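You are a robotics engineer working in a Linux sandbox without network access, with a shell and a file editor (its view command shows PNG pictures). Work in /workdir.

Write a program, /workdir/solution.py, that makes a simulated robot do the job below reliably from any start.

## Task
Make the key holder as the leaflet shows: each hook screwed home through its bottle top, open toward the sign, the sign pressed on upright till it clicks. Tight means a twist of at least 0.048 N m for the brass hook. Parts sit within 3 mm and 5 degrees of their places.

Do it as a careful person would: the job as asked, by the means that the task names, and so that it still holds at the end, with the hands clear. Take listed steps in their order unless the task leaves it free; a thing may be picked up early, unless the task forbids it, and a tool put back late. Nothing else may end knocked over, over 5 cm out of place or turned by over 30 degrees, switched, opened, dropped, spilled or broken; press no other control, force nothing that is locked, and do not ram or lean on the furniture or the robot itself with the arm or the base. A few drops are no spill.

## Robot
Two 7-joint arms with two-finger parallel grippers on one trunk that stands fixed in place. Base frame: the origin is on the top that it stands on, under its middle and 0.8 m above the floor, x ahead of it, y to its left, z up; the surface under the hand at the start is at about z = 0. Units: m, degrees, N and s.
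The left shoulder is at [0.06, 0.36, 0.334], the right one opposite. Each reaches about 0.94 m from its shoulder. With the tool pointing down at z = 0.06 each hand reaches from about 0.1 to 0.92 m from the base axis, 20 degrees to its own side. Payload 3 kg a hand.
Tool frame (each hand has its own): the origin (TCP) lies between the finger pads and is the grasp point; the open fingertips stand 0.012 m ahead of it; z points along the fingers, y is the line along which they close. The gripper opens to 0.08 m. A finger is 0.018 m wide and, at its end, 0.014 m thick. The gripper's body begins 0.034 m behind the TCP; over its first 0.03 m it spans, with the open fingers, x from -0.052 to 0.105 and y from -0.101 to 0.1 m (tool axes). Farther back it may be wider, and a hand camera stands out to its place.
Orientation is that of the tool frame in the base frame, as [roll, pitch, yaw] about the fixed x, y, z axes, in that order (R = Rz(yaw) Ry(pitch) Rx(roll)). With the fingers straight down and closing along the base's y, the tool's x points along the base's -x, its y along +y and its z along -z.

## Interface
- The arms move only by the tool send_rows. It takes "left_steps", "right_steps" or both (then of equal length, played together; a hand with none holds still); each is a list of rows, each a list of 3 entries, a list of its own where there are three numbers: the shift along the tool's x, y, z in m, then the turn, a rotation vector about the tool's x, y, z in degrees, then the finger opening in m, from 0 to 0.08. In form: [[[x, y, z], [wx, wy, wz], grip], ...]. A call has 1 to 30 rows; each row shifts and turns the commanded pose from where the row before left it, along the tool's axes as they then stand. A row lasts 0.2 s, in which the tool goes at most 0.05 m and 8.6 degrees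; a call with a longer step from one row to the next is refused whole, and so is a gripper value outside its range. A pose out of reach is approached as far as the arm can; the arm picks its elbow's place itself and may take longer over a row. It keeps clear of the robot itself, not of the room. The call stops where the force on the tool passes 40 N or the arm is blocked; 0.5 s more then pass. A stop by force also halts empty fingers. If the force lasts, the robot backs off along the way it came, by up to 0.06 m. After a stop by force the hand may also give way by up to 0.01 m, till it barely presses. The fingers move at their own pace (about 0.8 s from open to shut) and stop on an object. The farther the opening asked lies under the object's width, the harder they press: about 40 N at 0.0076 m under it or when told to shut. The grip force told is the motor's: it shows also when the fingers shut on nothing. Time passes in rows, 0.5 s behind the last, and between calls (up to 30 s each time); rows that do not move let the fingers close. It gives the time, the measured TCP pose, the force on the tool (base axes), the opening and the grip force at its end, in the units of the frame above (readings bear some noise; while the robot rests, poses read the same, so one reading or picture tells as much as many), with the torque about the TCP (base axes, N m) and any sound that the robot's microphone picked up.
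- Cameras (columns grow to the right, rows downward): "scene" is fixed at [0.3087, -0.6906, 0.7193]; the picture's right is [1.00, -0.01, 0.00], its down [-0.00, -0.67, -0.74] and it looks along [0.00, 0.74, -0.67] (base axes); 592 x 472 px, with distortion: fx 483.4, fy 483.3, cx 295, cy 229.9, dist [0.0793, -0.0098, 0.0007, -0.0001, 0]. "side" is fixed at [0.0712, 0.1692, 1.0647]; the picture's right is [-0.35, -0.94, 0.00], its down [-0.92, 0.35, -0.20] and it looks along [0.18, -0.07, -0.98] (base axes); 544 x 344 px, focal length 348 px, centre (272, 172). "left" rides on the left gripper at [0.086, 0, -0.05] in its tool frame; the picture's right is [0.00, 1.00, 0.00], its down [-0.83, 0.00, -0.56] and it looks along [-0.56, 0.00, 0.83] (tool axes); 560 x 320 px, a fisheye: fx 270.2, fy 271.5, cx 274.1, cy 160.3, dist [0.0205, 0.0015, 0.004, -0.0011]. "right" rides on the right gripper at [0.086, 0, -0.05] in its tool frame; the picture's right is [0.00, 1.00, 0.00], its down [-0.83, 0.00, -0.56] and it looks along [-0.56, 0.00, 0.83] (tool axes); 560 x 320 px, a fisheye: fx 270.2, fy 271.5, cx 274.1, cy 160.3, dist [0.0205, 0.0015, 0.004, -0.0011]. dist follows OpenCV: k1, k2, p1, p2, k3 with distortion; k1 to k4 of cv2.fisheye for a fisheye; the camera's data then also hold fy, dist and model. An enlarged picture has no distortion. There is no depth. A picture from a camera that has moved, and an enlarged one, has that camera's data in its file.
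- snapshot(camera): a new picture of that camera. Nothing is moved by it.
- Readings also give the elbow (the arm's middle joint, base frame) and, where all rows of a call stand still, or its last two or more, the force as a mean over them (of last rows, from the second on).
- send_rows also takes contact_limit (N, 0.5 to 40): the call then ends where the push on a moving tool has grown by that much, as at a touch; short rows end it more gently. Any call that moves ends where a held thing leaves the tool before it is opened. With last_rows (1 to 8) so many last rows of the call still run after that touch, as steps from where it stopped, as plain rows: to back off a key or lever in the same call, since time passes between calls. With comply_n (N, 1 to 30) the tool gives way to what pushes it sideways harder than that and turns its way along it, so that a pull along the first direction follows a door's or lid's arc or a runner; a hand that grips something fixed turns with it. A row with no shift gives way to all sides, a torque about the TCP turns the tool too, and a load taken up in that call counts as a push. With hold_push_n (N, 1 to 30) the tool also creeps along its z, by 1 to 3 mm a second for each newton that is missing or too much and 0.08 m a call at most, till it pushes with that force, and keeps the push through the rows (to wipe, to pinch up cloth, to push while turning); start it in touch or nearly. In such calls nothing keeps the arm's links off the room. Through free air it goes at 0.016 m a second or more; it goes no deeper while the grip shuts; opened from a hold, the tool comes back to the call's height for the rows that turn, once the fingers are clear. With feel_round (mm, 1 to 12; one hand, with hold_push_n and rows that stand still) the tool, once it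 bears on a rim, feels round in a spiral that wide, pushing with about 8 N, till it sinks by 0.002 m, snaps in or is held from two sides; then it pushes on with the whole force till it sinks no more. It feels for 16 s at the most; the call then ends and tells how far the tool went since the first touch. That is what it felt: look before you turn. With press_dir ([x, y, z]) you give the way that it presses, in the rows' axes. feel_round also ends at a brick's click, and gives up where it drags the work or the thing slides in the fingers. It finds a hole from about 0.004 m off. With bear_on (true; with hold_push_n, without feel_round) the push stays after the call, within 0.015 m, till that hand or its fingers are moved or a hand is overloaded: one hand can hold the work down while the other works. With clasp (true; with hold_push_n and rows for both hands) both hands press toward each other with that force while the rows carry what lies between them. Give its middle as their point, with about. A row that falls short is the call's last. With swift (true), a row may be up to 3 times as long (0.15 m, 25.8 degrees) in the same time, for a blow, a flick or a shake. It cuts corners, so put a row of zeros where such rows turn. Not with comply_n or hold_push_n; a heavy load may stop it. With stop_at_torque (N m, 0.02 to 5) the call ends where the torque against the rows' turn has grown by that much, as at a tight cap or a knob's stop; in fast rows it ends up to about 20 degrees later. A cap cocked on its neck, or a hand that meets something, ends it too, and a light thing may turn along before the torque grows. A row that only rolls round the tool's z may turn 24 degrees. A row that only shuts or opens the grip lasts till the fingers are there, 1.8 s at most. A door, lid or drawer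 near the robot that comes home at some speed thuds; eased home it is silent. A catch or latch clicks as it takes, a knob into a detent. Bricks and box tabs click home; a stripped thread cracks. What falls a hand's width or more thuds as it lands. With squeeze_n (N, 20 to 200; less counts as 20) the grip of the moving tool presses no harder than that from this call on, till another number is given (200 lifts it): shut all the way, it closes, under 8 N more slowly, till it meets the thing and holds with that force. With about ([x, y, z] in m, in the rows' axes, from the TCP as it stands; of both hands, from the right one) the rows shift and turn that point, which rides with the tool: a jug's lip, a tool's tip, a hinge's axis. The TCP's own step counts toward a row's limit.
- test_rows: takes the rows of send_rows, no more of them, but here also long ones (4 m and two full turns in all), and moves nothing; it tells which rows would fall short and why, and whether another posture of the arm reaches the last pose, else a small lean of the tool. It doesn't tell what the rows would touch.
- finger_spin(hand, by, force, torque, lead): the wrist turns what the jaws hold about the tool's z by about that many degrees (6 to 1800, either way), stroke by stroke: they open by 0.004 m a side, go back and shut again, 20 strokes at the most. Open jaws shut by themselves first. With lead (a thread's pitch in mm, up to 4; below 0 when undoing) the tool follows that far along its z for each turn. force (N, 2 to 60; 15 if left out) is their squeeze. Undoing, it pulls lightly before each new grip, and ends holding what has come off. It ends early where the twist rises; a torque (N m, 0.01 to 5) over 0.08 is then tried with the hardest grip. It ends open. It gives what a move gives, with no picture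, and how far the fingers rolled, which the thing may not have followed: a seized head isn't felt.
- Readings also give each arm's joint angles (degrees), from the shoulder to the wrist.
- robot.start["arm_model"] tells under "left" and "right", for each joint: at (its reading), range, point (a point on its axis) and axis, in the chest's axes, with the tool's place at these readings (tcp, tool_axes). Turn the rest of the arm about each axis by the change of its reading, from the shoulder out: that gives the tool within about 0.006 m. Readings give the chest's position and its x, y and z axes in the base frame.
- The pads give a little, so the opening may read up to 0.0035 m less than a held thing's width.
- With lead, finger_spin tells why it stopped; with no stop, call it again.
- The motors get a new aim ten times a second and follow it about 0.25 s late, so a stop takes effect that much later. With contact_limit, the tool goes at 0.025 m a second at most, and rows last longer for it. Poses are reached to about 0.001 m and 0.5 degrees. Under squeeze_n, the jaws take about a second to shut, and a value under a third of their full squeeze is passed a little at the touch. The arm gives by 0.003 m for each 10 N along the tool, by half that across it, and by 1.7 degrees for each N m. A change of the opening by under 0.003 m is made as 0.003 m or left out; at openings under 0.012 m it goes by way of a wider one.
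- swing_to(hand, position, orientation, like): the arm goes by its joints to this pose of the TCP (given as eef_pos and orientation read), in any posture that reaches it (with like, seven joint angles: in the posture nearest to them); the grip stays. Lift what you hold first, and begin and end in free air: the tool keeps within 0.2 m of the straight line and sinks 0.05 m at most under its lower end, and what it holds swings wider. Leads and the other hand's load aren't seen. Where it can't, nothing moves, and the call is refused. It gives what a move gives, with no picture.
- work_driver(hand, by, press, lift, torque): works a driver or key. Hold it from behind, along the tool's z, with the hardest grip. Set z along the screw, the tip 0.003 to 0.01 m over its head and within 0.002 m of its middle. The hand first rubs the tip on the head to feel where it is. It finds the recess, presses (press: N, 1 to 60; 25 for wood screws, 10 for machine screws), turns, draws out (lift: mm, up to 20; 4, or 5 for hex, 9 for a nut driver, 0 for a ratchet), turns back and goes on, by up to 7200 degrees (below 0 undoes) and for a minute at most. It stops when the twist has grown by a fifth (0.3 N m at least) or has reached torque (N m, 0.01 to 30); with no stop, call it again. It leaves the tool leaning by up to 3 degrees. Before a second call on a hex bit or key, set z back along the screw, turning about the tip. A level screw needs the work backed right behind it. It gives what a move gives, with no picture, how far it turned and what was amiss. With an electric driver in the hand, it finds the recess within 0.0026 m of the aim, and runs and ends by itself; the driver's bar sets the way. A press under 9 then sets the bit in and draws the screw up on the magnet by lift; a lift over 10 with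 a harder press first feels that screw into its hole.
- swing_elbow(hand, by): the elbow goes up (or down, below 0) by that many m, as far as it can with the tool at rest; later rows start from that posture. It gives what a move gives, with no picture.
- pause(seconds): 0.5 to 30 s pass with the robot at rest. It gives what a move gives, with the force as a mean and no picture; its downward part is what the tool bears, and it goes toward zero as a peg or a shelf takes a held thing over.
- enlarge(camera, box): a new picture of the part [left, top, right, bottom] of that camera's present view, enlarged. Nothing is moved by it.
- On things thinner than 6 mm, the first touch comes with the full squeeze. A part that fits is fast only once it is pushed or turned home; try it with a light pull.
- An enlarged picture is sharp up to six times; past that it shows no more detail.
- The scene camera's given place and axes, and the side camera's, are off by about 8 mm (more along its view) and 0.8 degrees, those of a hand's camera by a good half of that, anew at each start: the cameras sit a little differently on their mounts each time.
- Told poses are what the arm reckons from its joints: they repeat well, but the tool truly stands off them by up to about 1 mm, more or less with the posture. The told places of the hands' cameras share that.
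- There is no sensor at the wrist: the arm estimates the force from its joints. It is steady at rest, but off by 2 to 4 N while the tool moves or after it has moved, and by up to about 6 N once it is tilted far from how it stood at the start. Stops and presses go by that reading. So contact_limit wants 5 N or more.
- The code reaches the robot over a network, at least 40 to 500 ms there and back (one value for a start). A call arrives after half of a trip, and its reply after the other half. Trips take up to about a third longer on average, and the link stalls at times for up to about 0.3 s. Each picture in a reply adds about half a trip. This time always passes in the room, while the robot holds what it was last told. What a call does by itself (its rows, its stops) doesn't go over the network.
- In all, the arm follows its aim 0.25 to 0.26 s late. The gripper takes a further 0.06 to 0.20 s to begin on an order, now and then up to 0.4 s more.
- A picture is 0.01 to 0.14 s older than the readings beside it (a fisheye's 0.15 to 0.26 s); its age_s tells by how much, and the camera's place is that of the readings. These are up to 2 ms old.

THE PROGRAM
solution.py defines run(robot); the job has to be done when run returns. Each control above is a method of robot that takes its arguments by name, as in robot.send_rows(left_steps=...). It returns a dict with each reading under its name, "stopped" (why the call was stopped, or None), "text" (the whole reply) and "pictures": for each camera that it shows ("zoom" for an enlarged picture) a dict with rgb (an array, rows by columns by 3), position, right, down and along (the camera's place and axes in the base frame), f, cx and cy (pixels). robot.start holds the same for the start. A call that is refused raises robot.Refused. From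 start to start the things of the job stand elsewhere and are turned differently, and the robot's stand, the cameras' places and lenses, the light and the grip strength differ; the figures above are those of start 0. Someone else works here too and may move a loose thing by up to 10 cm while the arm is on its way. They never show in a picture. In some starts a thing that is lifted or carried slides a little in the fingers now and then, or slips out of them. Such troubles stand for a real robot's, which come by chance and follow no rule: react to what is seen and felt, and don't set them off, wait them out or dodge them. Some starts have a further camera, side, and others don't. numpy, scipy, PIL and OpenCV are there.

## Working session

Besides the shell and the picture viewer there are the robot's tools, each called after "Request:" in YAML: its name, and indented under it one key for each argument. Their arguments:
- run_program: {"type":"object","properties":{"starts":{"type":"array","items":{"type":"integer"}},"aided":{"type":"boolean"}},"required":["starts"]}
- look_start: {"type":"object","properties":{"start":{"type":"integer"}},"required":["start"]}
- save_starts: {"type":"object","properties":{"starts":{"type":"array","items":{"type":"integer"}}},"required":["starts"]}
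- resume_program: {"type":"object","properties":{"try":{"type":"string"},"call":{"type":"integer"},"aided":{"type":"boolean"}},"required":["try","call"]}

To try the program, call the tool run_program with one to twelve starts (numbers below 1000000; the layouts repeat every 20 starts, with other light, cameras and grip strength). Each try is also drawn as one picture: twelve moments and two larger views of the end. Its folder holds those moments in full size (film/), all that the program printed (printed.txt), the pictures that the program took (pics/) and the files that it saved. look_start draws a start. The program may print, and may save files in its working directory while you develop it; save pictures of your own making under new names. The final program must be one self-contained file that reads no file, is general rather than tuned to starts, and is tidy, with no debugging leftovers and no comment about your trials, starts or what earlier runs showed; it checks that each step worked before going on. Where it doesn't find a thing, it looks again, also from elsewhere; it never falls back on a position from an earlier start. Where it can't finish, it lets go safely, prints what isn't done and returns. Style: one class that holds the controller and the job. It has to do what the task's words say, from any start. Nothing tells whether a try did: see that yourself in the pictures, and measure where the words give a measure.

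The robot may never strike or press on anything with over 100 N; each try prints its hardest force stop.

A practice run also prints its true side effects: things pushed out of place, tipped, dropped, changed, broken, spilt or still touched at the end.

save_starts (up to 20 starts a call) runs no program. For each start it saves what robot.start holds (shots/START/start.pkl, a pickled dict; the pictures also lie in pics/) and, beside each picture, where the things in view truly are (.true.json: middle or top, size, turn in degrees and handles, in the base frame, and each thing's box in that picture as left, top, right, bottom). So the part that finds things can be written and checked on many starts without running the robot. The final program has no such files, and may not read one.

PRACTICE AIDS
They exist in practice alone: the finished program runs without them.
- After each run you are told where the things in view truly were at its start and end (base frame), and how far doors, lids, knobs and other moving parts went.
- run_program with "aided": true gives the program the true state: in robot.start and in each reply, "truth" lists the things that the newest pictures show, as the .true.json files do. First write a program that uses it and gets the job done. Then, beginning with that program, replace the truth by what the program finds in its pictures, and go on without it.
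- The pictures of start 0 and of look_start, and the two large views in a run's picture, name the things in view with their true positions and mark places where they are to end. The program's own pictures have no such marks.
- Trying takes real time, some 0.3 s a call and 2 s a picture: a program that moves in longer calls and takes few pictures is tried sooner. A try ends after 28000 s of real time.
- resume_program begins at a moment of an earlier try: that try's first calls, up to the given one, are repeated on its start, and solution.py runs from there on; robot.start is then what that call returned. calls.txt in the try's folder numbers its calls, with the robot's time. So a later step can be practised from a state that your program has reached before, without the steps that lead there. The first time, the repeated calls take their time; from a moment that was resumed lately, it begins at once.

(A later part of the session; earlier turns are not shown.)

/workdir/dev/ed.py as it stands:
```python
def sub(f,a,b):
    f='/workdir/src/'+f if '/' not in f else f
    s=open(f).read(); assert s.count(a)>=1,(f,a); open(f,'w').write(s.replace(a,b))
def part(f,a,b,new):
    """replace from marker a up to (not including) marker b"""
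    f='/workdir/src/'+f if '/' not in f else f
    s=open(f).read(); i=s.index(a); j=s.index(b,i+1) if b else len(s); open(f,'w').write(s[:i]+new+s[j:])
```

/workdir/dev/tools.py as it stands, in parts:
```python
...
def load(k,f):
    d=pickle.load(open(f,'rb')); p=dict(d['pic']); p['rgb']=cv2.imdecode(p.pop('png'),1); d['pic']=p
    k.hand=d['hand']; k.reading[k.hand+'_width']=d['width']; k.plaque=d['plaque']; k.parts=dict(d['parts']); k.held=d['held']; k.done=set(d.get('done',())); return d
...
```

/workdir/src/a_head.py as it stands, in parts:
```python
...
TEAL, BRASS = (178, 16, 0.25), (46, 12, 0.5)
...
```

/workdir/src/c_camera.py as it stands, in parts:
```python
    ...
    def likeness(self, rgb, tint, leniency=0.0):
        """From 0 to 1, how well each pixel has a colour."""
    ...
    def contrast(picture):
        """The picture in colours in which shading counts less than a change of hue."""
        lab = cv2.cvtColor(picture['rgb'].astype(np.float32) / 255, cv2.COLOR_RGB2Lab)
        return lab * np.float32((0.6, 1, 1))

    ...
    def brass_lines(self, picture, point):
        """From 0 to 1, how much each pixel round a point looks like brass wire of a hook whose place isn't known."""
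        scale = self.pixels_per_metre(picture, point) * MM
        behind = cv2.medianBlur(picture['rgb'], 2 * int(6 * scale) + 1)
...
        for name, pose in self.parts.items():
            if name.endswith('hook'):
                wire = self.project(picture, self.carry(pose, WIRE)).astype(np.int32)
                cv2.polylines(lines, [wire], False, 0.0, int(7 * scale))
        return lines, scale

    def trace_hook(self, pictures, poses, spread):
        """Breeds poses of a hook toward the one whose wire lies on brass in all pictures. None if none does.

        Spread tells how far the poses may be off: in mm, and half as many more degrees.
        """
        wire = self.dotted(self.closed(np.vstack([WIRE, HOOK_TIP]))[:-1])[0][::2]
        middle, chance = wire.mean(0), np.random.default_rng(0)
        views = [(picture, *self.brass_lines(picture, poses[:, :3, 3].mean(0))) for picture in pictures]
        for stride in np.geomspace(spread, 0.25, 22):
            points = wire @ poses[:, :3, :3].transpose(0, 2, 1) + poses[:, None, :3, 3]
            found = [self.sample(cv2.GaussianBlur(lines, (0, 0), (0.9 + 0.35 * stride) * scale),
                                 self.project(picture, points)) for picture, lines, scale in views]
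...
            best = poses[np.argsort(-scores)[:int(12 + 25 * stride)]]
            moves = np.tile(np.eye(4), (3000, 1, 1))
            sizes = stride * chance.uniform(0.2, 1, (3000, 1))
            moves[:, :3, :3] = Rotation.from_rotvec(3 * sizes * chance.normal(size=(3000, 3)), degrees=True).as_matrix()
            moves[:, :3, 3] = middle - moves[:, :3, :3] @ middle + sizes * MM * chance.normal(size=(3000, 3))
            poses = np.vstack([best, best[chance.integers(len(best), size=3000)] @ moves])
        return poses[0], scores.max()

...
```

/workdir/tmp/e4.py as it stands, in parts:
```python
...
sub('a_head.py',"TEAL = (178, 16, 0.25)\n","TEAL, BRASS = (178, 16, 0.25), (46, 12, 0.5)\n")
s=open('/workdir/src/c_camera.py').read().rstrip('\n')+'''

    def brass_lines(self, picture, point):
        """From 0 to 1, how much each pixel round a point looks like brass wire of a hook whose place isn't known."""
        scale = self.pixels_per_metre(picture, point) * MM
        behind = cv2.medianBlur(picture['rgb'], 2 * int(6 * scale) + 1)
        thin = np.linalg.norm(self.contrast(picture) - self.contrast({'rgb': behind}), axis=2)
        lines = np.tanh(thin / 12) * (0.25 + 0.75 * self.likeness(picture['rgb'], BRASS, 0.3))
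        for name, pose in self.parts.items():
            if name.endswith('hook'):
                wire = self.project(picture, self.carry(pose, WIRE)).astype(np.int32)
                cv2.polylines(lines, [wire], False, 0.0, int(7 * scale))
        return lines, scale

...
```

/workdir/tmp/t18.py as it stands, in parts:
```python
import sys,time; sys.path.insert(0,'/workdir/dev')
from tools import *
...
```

View /workdir/tmp/a.png

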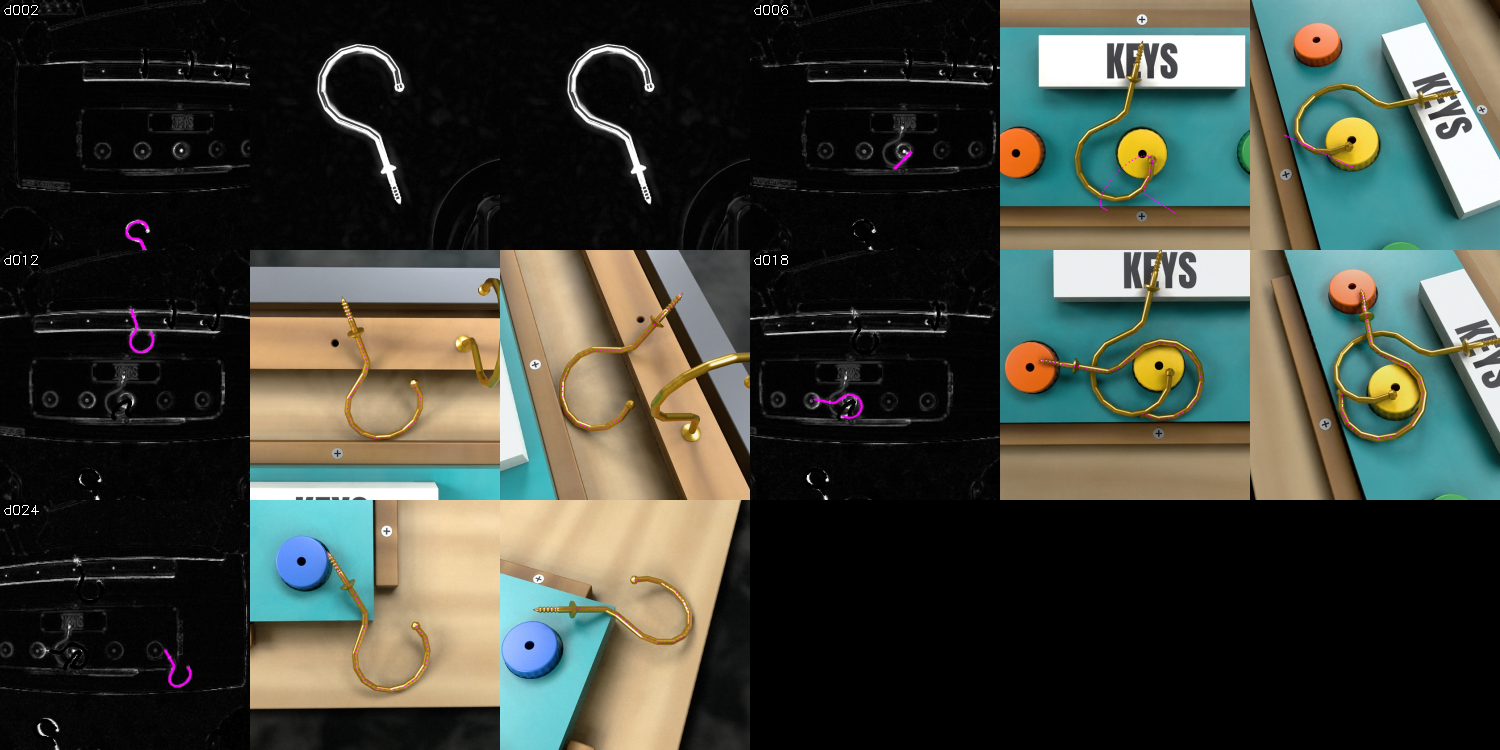

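```bash
cd /workdir && cat > tmp/e5.py <<'EOF'
import sys; sys.path.insert(0,'/workdir/dev')
from ed import *
sub('c_camera.py','''        thin = np.linalg.norm(self.contrast(picture) - self.contrast({'rgb': behind}), axis=2)
        lines = np.tanh(thin / 12) * (0.25 + 0.75 * self.likeness(picture['rgb'], BRASS, 0.3))
''','''        thin = self.contrast(picture) - self.contrast({'rgb': behind})
        lines = np.tanh(np.maximum(thin[..., 2] - 2, np.linalg.norm(thin, axis=2) * self.likeness(picture['rgb'], BRASS)) / 12)
''')
sub('c_camera.py','''            scores = np.mean(np.sqrt(np.maximum(found, 0)), (0, 2))
''','''            facing = np.max([np.abs(poses[:, :3, 1] @ picture['eye'][:3, 2]) for picture in pictures], 0)
            scores = np.mean(np.sqrt(np.maximum(found, 0)), (0, 2)) * facing ** (0.03 + 0.05 * stride)
''')
EOF
python3 tmp/e5.py && python3 tmp/t18.py 025_start40; python3 -c "
import pickle,cv2
d=pickle.load(open('/workdir/runs/025_start40/d007_overz.pkl','rb')); print(cv2.imdecode(d['pic']['png'],1).shape,d['pic']['f'])"
```

```text
d002 truth [0.069, 0.085, 0.004] 92 | wide [72.0, 88.0, 2.0] tilt 79 roll -9 0.88 0.9s
     neg [421.0, -109.0, 11.0] tilt 74 roll -21 0.4
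d006 truth [0.291, 0.022, 0.04] 102 | wide [287.0, 20.0, 17.0] tilt 67 roll 4 0.88 0.6s
     0 1 [291.0, 23.0, 39.0] tilt 102 roll 8 0.93 0.7s
     1 2 [290.0, 22.0, 41.0] tilt 104 roll 8 0.92 0.7s
     0 2 [291.0, 23.0, 44.0] tilt 106 roll 9 0.92 0.7s
     neg [579.0, 472.0, 42.0] tilt 137 roll 20 0.89
d012 truth [0.407, -0.012, 0.033] 118 | wide [409.0, -13.0, 15.0] tilt 75 roll 13 0.79 0.5s
     0 1 [406.0, -11.0, 33.0] tilt 119 roll -0 0.9 0.6s
     1 2 [406.0, -11.0, 34.0] tilt 120 roll 0 0.88 0.6s
     0 2 [407.0, -11.0, 34.0] tilt 120 roll 1 0.87 0.6s
     neg [582.0, 474.0, 39.0] tilt 124 roll -35 0.93
d018 truth [0.269, 0.032, 0.034] 93 | wide [266.0, 34.0, 21.0] tilt 85 roll -2 0.69 0.5s
     0 1 [269.0, 33.0, 32.0] tilt 89 roll -12 0.87 0.6s
     1 2 [269.0, 33.0, 35.0] tilt 92 roll -13 0.84 0.5s
     0 2 [269.0, 33.0, 36.0] tilt 93 roll -13 0.84 0.5s
     neg [579.0, 463.0, 39.0] tilt 97 roll -55 0.73
d024 truth [0.238, -0.179, 0.027] 111 | wide [239.0, -178.0, 27.0] tilt 113 roll -3 0.82 0.4s
     0 1 [239.0, -178.0, 27.0] tilt 111 roll -1 0.93 0.5s
     1 2 [238.0, -178.0, 27.0] tilt 111 roll -2 0.92 0.5s
     0 2 [238.0, -178.0, 27.0] tilt 111 roll -1 0.93 0.5s
     neg [436.0, 24.0, 25.0] tilt 40 roll -10 0.5
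(560, 560, 3) 791.7
```

View /workdir/tmp/a.png

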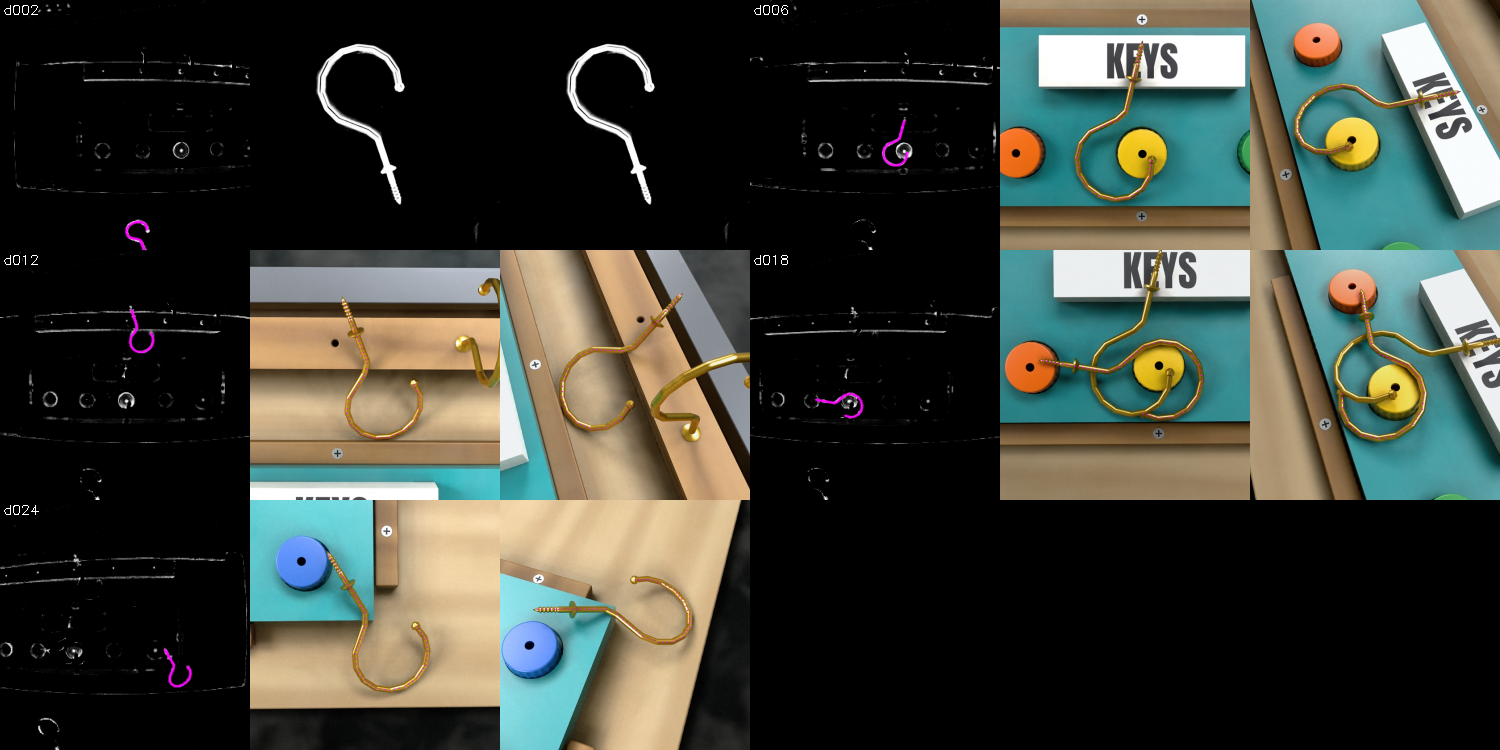

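```bash
cd /workdir && wc -l src/*.py && cat src/a_head.py src/b_control.py
```

```text
   83 src/a_head.py
  313 src/b_control.py
  381 src/c_camera.py
  191 src/d_find.py
  322 src/e_job.py
  191 src/f_hook.py
   44 src/g_run.py
 1525 total
"""Makes the key holder: tops into their seats, the sign onto its pegs, the hooks screwed home.

Poses are 4 x 4 matrices, lengths are metres and angles degrees. The plaque's frame lies on the
table under its middle, with x toward the hook rack and y toward the red seat.
"""
import re

import cv2
import numpy as np
from scipy.optimize import least_squares
from scipy.spatial.transform import Rotation

MM = 0.001
UP = np.array([0.0, 0.0, 1.0])

# The arms: side of the trunk, and the turn that the last joint allows, counted from straight out.
SIDE = {'left': 1, 'right': -1}
WRIST_RANGE = {'left': (-29, 299), 'right': (61, 389)}
WRIST_BACK, WRIST_ASIDE = 0.207, 0.088
ARM_SPAN = (0.2, 0.705)
UPRIGHT_RADIUS = 0.091
PARK_OUT, PARK_ASIDE, PARK_HEIGHT = 0.37, 0.24, 0.38
FINGERTIP = 0.012
GAP = 0.038
GOES = 10
LEANS = (0, 15, -15, 30, -30, 40, 50)
FINE_LEANS = LEANS + (-37, -22, -7, 7, 22, 35, 43, 46, 48, 52, 54, 57)

# Solids as (x from, x to, y from, y to, z from, z to): the hand in the tool's frame, ...
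HAND = [(-0.022, 0.022, -0.102, 0.102, -0.11, -0.034), (-0.032, 0.032, -0.06, 0.06, -0.11, -0.06),
        (-0.052, -0.026, -0.016, 0.016, -0.081, -0.046), (0.068, 0.095, -0.022, 0.022, -0.085, -0.049),
        (0.032, 0.106, -0.022, 0.022, -0.095, -0.06)]
FOREARM = (-0.06, 0.06, -0.06, 0.06, -0.30, -0.12)
# ... in the plaque's frame the board with what is fixed on it ...
BOARD = (-0.11, 0.18, -0.35, 0.35, 0.0, 0.009)
PLAQUE = (-0.055, 0.055, -0.19, 0.19, 0.009, 0.027)
RACK = (0.115, 0.145, -0.19, 0.19, 0.009, 0.032)
FITTINGS = [(-0.069, 0.069, -0.115, 0.115, 0.009, 0.018), (-0.034, 0.034, -0.205, 0.205, 0.009, 0.018),
            (0.154, 0.175, -0.3, 0.3, 0.009, 0.033), (0.028, 0.036, 0.036, 0.044, 0.027, 0.035),
            (0.028, 0.036, -0.044, -0.036, 0.027, 0.035), RACK]
# ... and the room left to the things on either side of the board, and to the leaflet that leans behind it.
KEEP_OUT = [(0.09, 0.7, -1.0, -0.46, 0.0, 0.23), (-0.11, 0.09, -1.0, -0.48, 0.0, 0.035),
            (-0.15, 0.7, 0.45, 1.0, 0.0, 0.035)]
LEAFLET, LEAFLET_X, LEAFLET_LEAN = (0.0, 0.3, -0.25, 0.5, -0.1, 0.315), 0.215, 28

# The leaflet's order of the tops, with each one's hue, the leeway of that hue and its least saturation.
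TOPS = {'red': (0, 11, 0.25), 'orange': (22, 7, 0.4), 'yellow': (56, 15, 0.2),
        'green': (126, 19, 0.18), 'blue': (224, 20, 0.15)}
TEAL, BRASS = (178, 16, 0.25), (46, 12, 0.5)
SEAT_X, SEAT_PITCH, SEAT_FLOOR, SEAT_RADIUS, PILOT_RADIUS = -0.022, 0.075, 0.023, 0.016, 0.0019
TOP_RADIUS, TOP_HEIGHT, TOP_HOLE, TOP_GRIP = 0.015, 0.012, 0.0025, 0.0173
TOP_PROFILE = [(0.0149, 0.0), (0.0147, 0.011), (0.01455, 0.0116), (0.0137, 0.012)]

SIGN = (-0.06, 0.06, -0.015, 0.015, 0.0, 0.014)
SIGN_X, SIGN_GRIP = 0.032, 0.016
PEG_Y = 0.04
PEG_PROFILE = [(0.004, 0.0), (0.004, 0.006), (0.00275, 0.008)]
LETTERS = [np.array(outline) * MM for outline in (
    [(-20.5, 10.3), (-20.5, -10.2), (-16.4, -10.2), (-16.4, -0.6), (-14.3, -10.2), (-10.2, -10.2), (-12.8, 0.9),
     (-10.5, 10.3), (-14.6, 10.3), (-16.4, 2.4), (-16.4, 10.3)],
    [(-9.3, 10.3), (-9.3, -10.2), (-0.9, -10.2), (-0.9, -6.2), (-5.2, -6.2), (-5.2, -1.5), (-1.3, -1.5), (-1.3, 2.4),
     (-5.2, 2.4), (-5.2, 6.3), (-1.1, 6.3), (-1.1, 10.3)],
    [(-0.2, 10.3), (2.9, -3.3), (2.9, -10.2), (6.7, -10.2), (6.7, -3.3), (9.9, 10.3), (5.9, 10.3), (4.8, 3.6),
     (3.7, 10.3)],
    [(15.4, 10.5), (12.8, 10.0), (11.4, 8.8), (10.6, 6.8), (10.7, 4.0), (11.7, 1.6), (15.9, -2.8), (16.5, -4.3),
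     (16.4, -6.2), (15.5, -6.9), (14.5, -6.1), (14.5, -2.6), (10.6, -2.6), (10.7, -6.0), (11.3, -8.3), (13.0, -9.9),
     (15.7, -10.5), (18.3, -9.9), (19.7, -8.5), (20.5, -5.9), (20.5, -2.8), (19.4, -0.2), (15.2, 4.1), (14.4, 5.9),
     (15.3, 7.0), (16.3, 6.3), (16.4, 4.4), (20.4, 4.4), (20.2, 6.9), (19.4, 8.8), (17.8, 10.1)])]

# A hook, from the top of its loop down, with x the way that it is open.
RACK_X, HOOK_RACKED, HOOK_SET, HOOK_HOME = 0.13, 0.108, 0.113, 0.11
HOOK_LOOP = (-0.025, 0.025, -0.005, 0.005, -0.046, 0.002)
HOOK_SHANK = (-0.005, 0.005, -0.005, 0.005, -0.096, -0.046)
WIRE_RADIUS, HOOK_TIP = 0.00165, np.array([0.0, 0.0, -0.0968])
WIRE = np.array([(x, 0, z) for x, z in (
    (21.5, -31), (22.6, -20.5), (20.1, -12.5), (14.5, -5), (5.3, -1), (-4.2, -0.5), (-13.2, -4.2), (-19.7, -11),
    (-22.7, -20), (-22.5, -29), (-18.2, -37.7), (-3.5, -49.7), (0, -55.7), (0, -73))]) * MM
COLLAR_PROFILE = [(0.00165, -0.073), (0.0048, -0.0752), (0.0048, -0.076)]
THREAD_PROFILE = [(0.00175, -0.085), (0.00175, -0.0928), (0.0001, -0.0968)]
NUDGES = np.array([(x, y, 0) for x, y in ((0, 0), (0, 0), (1.5, 0), (-1.5, 0), (0, 1.5), (0, -1.5), (3, 0), (-3, 0))]) * MM
HALF_TURNS, PAST_HOME, CLEAR_OF_LOOP = 12, 8, 0.06



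class KeyHolder:
    """The controller of the two arms and their cameras, and the job that is done with them."""

    def __init__(self, robot):
        self.robot = robot
        self.reading = dict(robot.start)
        chest = np.array(robot.start['chest position'])
        self.shoulder = {hand: chest + robot.start['arm_model'][hand]['point'][0] for hand in SIDE}
        self.uprights = np.array([chest[:2] - (0.03, 0)] + [shoulder[:2] for shoulder in self.shoulder.values()])
        self.bulk = np.vstack([self.filled(solid, 0.04) for solid in HAND + [FOREARM]])
        self.aim = {hand: self.measured(hand) for hand in SIDE}
        self.opening = dict.fromkeys(SIDE, 0.08)
        self.lens = {hand: robot.start['pictures'][hand] for hand in SIDE}
        self.mount = {hand: self.between(self.aim[hand], self.told_camera(self.lens[hand])) for hand in SIDE}
        self.mount_error = {hand: np.eye(4) for hand in SIDE}
        self.hand = None
        self.held = None
        self.plaque = None
        self.parts = {}
        self.done = set()
        self.vain_views, self.refusals, self.blocked_grasps = [], [], []
        self.clicked = False

    # ---- Geometry ----

    @staticmethod
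    def pose(shift=(0, 0, 0), turn=(0, 0, 0)):
        pose = np.eye(4)
        pose[:3, :3] = Rotation.from_rotvec(np.array(turn, float), degrees=True).as_matrix()
        pose[:3, 3] = shift
        return pose

    @staticmethod
    def turn_of(pose):
        return Rotation.from_matrix(pose[:3, :3]).as_rotvec(degrees=True)

    @staticmethod
    def between(start, end):
        return np.linalg.inv(start) @ end

    @staticmethod
    def carry(pose, points):
        return np.asarray(points, float) @ pose[:3, :3].T + pose[:3, 3]

    @staticmethod
    def tilt_of(pose):
        return np.degrees(np.arccos(min(1.0, abs(pose[2, 2]))))

    @staticmethod
    def heading_of(pose):
        return np.degrees(np.arctan2(pose[1, 0], pose[0, 0]))

    @staticmethod
    def wrapped(angle, middle=0.0):
        return (angle - middle + 180) % 360 - 180 + middle

    @staticmethod
    def ring(radius, height=0.0, count=48):
        angles = np.arange(count) * 2 * np.pi / count
        return np.c_[radius * np.cos(angles), radius * np.sin(angles), np.full(count, height)]

    @staticmethod
    def filled(solid, spacing):
        spans = [np.linspace(low, high, int(np.ceil((high - low) / spacing)) + 1)
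                 for low, high in np.reshape(solid, (3, 2))]
        return np.stack(np.meshgrid(*spans), -1).reshape(-1, 3)

    @staticmethod
    def combinations(*choices):
        return np.stack(np.meshgrid(*choices), -1).reshape(-1, len(choices)).astype(float)

    def close(self, pose, other, distance, angle):
        step = self.between(pose, other)
        return np.linalg.norm(step[:3, 3]) < distance and np.linalg.norm(self.turn_of(step)) < angle

    def raised(self, pose, height):
        return self.pose(height * UP) @ pose

    def backed(self, tool, distance):
        return tool @ self.pose((0, 0, -distance))

    def downward(self, point, heading, lean=0.0):
        """The tool pointing down at a point, its camera toward a heading, leant about its closing line."""
        return self.pose(point, heading * UP) @ self.pose(turn=(180, 0, 0)) @ self.pose(turn=(0, lean, 0))

    def swing(self, axis, onto=UP):
        """The shortest turn that takes the direction onto to the direction axis."""
        hinge = np.cross(onto, axis)
        sine = np.linalg.norm(hinge)
        return hinge / max(sine, 1e-9) * np.degrees(np.arctan2(sine, onto @ axis))

    # ---- Reach and room ----

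    def wrist(self, hand, tool):
        """How far the wrist is from the shoulder, and the last joint's turn, for a pose of the tool."""
        along = tool[:3, 2]
        flange = tool[:3, 3] - WRIST_BACK * along - self.shoulder[hand]
        outward = flange - (flange @ along) * along
        outward /= np.linalg.norm(outward)
        turn = np.degrees(np.arctan2(-tool[:3, 0] @ np.cross(along, outward), tool[:3, 0] @ outward))
        return np.linalg.norm(flange - WRIST_ASIDE * outward), self.wrapped(turn, np.mean(WRIST_RANGE[hand]))

    def elbow_room(self, hand, tool):
        """How freely the hand moves near the robot itself: zero where it can go no nearer, one where it is free."""
        aside = np.linalg.norm(self.carry(tool, self.bulk)[:, None, :2] - self.uprights, axis=2).min()
        return min((aside - UPRIGHT_RADIUS) / 0.02, (self.wrist(hand, tool)[0] - ARM_SPAN[0]) / 0.07)

    def strain(self, hand, tool):
        """Zero for a pose in easy reach, one at the edge of the arm's range, infinite beyond it."""
        span, turn = self.wrist(hand, tool)
        low, high = WRIST_RANGE[hand]
        spare = min(self.elbow_room(hand, tool), (ARM_SPAN[1] - span) / 0.035, (min(turn - low, high - turn) - 5) / 35)
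        return max(0.0, 1 - spare) if spare >= 0 else np.inf

    def obstacles(self, but=None):
        """All that stands in the way, as frame, solid and the rounding of its upright edges."""
        found = [(np.eye(4), (-1, 2, -2, 2, -1, 0.28 if self.plaque is None else 0.0), 0.0)]
        if self.plaque is not None:
            found += [(self.plaque, solid, 0.0) for solid in [BOARD, PLAQUE] + FITTINGS + KEEP_OUT]
            found.append((self.plaque @ self.pose((LEAFLET_X, 0, 0), (0, LEAFLET_LEAN, 0)), LEAFLET, 0.0))
        for name, pose in self.parts.items():
            if name != but and not (self.held and self.held[0] == name):
                found += [(pose, solid, rounding) for solid, rounding in self.shape(name)]
        frames = np.linalg.inv(np.array([frame for frame, _, _ in found]))
        solids = np.array([solid for _, solid, _ in found]).reshape(-1, 3, 2)
        frames[:, :3, 3] -= solids.mean(2)
        return frames, np.diff(solids)[..., 0] / 2, np.array([rounding for _, _, rounding in found])

    @staticmethod
    def shape(name):
        if name in TOPS:
            return [((-TOP_RADIUS, TOP_RADIUS, -TOP_RADIUS, TOP_RADIUS, 0.0, TOP_HEIGHT), TOP_RADIUS)]
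        return [(SIGN, 0.0)] if name == 'sign' else [(HOOK_LOOP, 0.0), (HOOK_SHANK, 0.0)]

    def body(self, opening, load=None):
        """Points that fill the hand, and the part that it holds, in the tool's frame."""
        half = opening / 2
        finger = np.vstack([self.filled((-0.009, 0.009, half, half + 0.0145, -0.004, FINGERTIP), 0.006),
                            self.filled((-0.01, 0.01, half + 0.006, half + 0.027, -0.034, -0.014), 0.011)])
        points = [finger, finger * (1, -1, 1), self.filled(FOREARM, 0.04)]
        points += [self.filled(solid, 0.015) for solid in HAND]
        if load:
            points += [self.carry(load[1], self.filled(solid, 0.012)) for solid, _ in self.shape(load[0])]
        return np.vstack(points)

    def room(self, pose, points, obstacles):
        """The least distance from points, given in a pose's frame, to the obstacles."""
        frames, halves, roundings = obstacles
        placed = frames @ pose
        beyond = np.abs(points @ placed[:, :3, :3].transpose(0, 2, 1) + placed[:, None, :3, 3]) - halves[:, None]
        flat = np.maximum(beyond[..., :2] + roundings[:, None, None], 0)
        aside = np.maximum(np.hypot(flat[..., 0], flat[..., 1]) - roundings[:, None], 0)
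        return np.hypot(aside, np.maximum(beyond[..., 2], 0)).min()

    # ---- Motion ----

    def measured(self, hand):
        pose = self.pose(self.reading[hand + '_eef_pos'])
        pose[:3, :3] = Rotation.from_euler('xyz', self.reading[hand + '_orientation'], degrees=True).as_matrix()
        return pose

    def width(self):
        return self.reading[self.hand + '_width']

    def rows(self, poses):
        steps = [self.between(start, end) for start, end in zip([self.aim[self.hand]] + poses, poses)]
        return [[step[:3, 3].tolist(), self.turn_of(step).tolist(), self.opening[self.hand]] for step in steps]

    def send(self, rows, **options):
        """Plays rows on the working hand. Tells whether a stop that the options ask for ended them."""
        hand = self.hand
        reply = self.robot.send_rows(**{hand + '_steps': rows}, **options)
        self.reading.update(reply)
        self.clicked |= any(sound in str(reply.get('heard')) for sound in ('snap', 'click'))
        for shift, turn, _ in rows:
            self.aim[hand] = self.aim[hand] @ self.pose(shift, turn)
        short = 'out of reach' in reply['text'] and not self.close(self.aim[hand], self.measured(hand), 0.004, 3)
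        if reply['stopped'] or short:
            self.aim[hand] = self.measured(hand)
        if self.held and self.width() < self.held[2] / 2:
            name, self.held = self.held[0], None
            self.parts.pop(name, None)
            raise RuntimeError(f'the {self.title(name)} left the fingers')
        if short or (reply['stopped'] and not {'contact_limit', 'stop_at_torque'} & set(options)):
            raise RuntimeError(reply['stopped'] or 'a pose was out of reach')
        return bool(reply['stopped'])

    def follow(self, poses, **options):
        rows = self.rows(poses)
        return any(self.send(rows[first:first + 30], **options) for first in range(0, len(rows), 30))

    def line(self, start, end, pace=0.04):
        shift, turn = end[:3, 3] - start[:3, 3], self.turn_of(self.between(start, end))
        count = max(1, int(np.ceil(max(np.linalg.norm(shift) / pace, np.linalg.norm(turn) / 8.4))))
        return [self.pose(shift * share) @ start @ self.pose(turn=turn * share)
                for share in np.arange(1, count + 1) / count]

    def move(self, goal, pace=0.04, rest=0, **options):
        return self.follow(self.line(self.aim[self.hand], goal, pace) + [goal] * rest, **options)

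    def settle_at(self, goal):
        """Goes to a near pose and takes out what the arm is left off it by."""
        self.move(goal, 0.02, rest=2)
        self.aim[self.hand] = self.measured(self.hand)
        if np.linalg.norm((self.aim[self.hand] - goal)[:3, 3]) > 0.3 * MM:
            self.move(goal, rest=1)

    def feel_to(self, goal, pace, enough=0.0):
        """Moves toward a goal till the tool meets something, or is near enough. Returns how far short it is left.

        The force that the arm reckons can mimic a touch, so a touch counts only if a second go gets no farther.
        """
        short = np.inf
        while self.move(goal, pace, contact_limit=8):
            before, short = short, np.linalg.norm((self.aim[self.hand] - goal)[:3, 3])
            if short <= enough or before - short < 0.8 * MM:
                return short
        return 0.0

    def set_opening(self, opening, **options):
        self.opening[self.hand] = opening
        self.send([[[0, 0, 0], [0, 0, 0], opening]], **options)

    def sweep(self, start, goal):
        """Poses from start to goal that turn the wrist the way that it can go."""
        ends = []
        for tool in (start, goal):
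            lean = self.swing(-tool[:3, 2])
            out = tool[:3, 3] - WRIST_BACK * tool[:3, 2] - self.shoulder[self.hand]
            heading = self.wrapped(self.heading_of(self.pose(turn=-lean) @ tool),
                                   np.degrees(np.arctan2(out[1], out[0])) + self.wrist(self.hand, tool)[1])
            ends.append(np.r_[tool[:3, 3], lean, heading])
        change = ends[1] - ends[0]
        count = max(1, int(np.ceil(max(np.linalg.norm(change[:3]) / 0.038, np.linalg.norm(change[3:]) / 8))))
        return [self.pose(state[:3], state[3:6]) @ self.downward((0, 0, 0), state[6])
                for state in np.linspace(ends[0], ends[1], count + 1)]

    def arched(self, poses, direction, free):
        """The poses, each shifted in a direction till it is free, and then as far as makes them one arch."""
        needs = [next((shift for shift in np.arange(0, 0.4, 0.01) if free(self.pose(shift * direction) @ pose)), 0.0)
                 for pose in poses]
        arch = np.array(needs)
        for first in range(len(needs)):
            for last in range(first + 2, len(needs)):
                chord = np.linspace(needs[first], needs[last], last - first + 1)
                arch[first:last + 1] = np.maximum(arch[first:last + 1], chord)
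        return [self.pose(shift * direction) @ pose for pose, shift in zip(poses, arch)]

    def route(self, goal):
        """Poses to the goal that bow out from the robot and arch over all obstacles."""
        hand, start = self.hand, self.aim[self.hand]
        points, obstacles = self.body(max(self.width(), self.opening[hand]), self.held), self.obstacles()
        poses = self.sweep(start, goal)
        if len(poses) > 2:
            bowed = self.arched(poses, np.array([1.0, 0, 0]), lambda pose: self.elbow_room(hand, pose) > 0.6)
            poses = [start] + bowed[1:-1] + [goal]
        poses = self.arched(poses, UP, lambda pose: self.room(pose, points, obstacles) > 0.016)
        rise, fall = poses[0][2, 3] > start[2, 3] + MM, poses[-1][2, 3] > goal[2, 3] + MM
        poses = [start] + poses[:1] * 2 * int(rise) + poses[1:] + [poses[-1], goal] * int(fall)
        return [pose for before, after in zip(poses, poses[1:]) for pose in self.line(before, after, 0.048)]

    def reaches(self, poses):
        """Asks the robot whether the working hand can follow these poses, once it is clear of where it is."""
        poses = poses[::-1][::len(poses) // 28 + 1][::-1]
        text = self.robot.test_rows(**{self.hand + '_steps': self.rows(poses)})['text']
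        short = re.search(r'fall short: row (?:\d+, )*(\d+)', text)
        return short is None or int(short[1]) <= min(3, len(poses) - 4)

    def travel(self, goal, opening=None):
        if opening is not None:
            self.opening[self.hand] = opening
        self.follow(self.route(goal) + [goal] * 2)
        self.aim[self.hand] = self.measured(self.hand)

    def park(self):
        if self.hand:
            place = self.shoulder[self.hand] + (PARK_OUT, PARK_ASIDE * SIDE[self.hand], 0)
            self.travel(self.downward((*place[:2], PARK_HEIGHT), 180))
            self.hand = None
        return True

    def use(self, hand):
        """Makes this the working hand; the other one waits out of its way."""
        if self.hand != hand:
            self.park()
            self.hand = hand

    def first_in_reach(self, options):
        """Of (cost, hand, poses to pass, ...) the cheapest that the robot says it can follow.

        A refusal counts against that hand's options at that place, and most against those that end in a like pose.
        """
        costs, hands = np.array([option[0] for option in options], float), np.array([option[1] for option in options])
        ends = np.reshape([option[2][-1] for option in options], (-1, 4, 4))

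        def doubt(hand, refused):
            there = (hands == hand) & (np.linalg.norm((ends - refused)[:, :3, 3], axis=1) < 0.13)
            return there * (0.1 + np.maximum(0, 0.4 - np.linalg.norm(ends - refused, axis=(1, 2))))

        costs += sum(doubt(*refusal) for refusal in self.refusals)
        for _ in range(70):
            if not np.isfinite(costs).any():
                break
            best = np.argmin(costs + 0.4 * (hands != self.hand))
            _, hand, poses = options[best][:3]
            self.use(hand)
            if self.reaches(self.route(poses[0]) + list(poses[1:])):
                return options[best]
            self.refusals.append((hand, poses[-1]))
            costs += doubt(hand, poses[-1])
            costs[best] = np.inf
        return None
```

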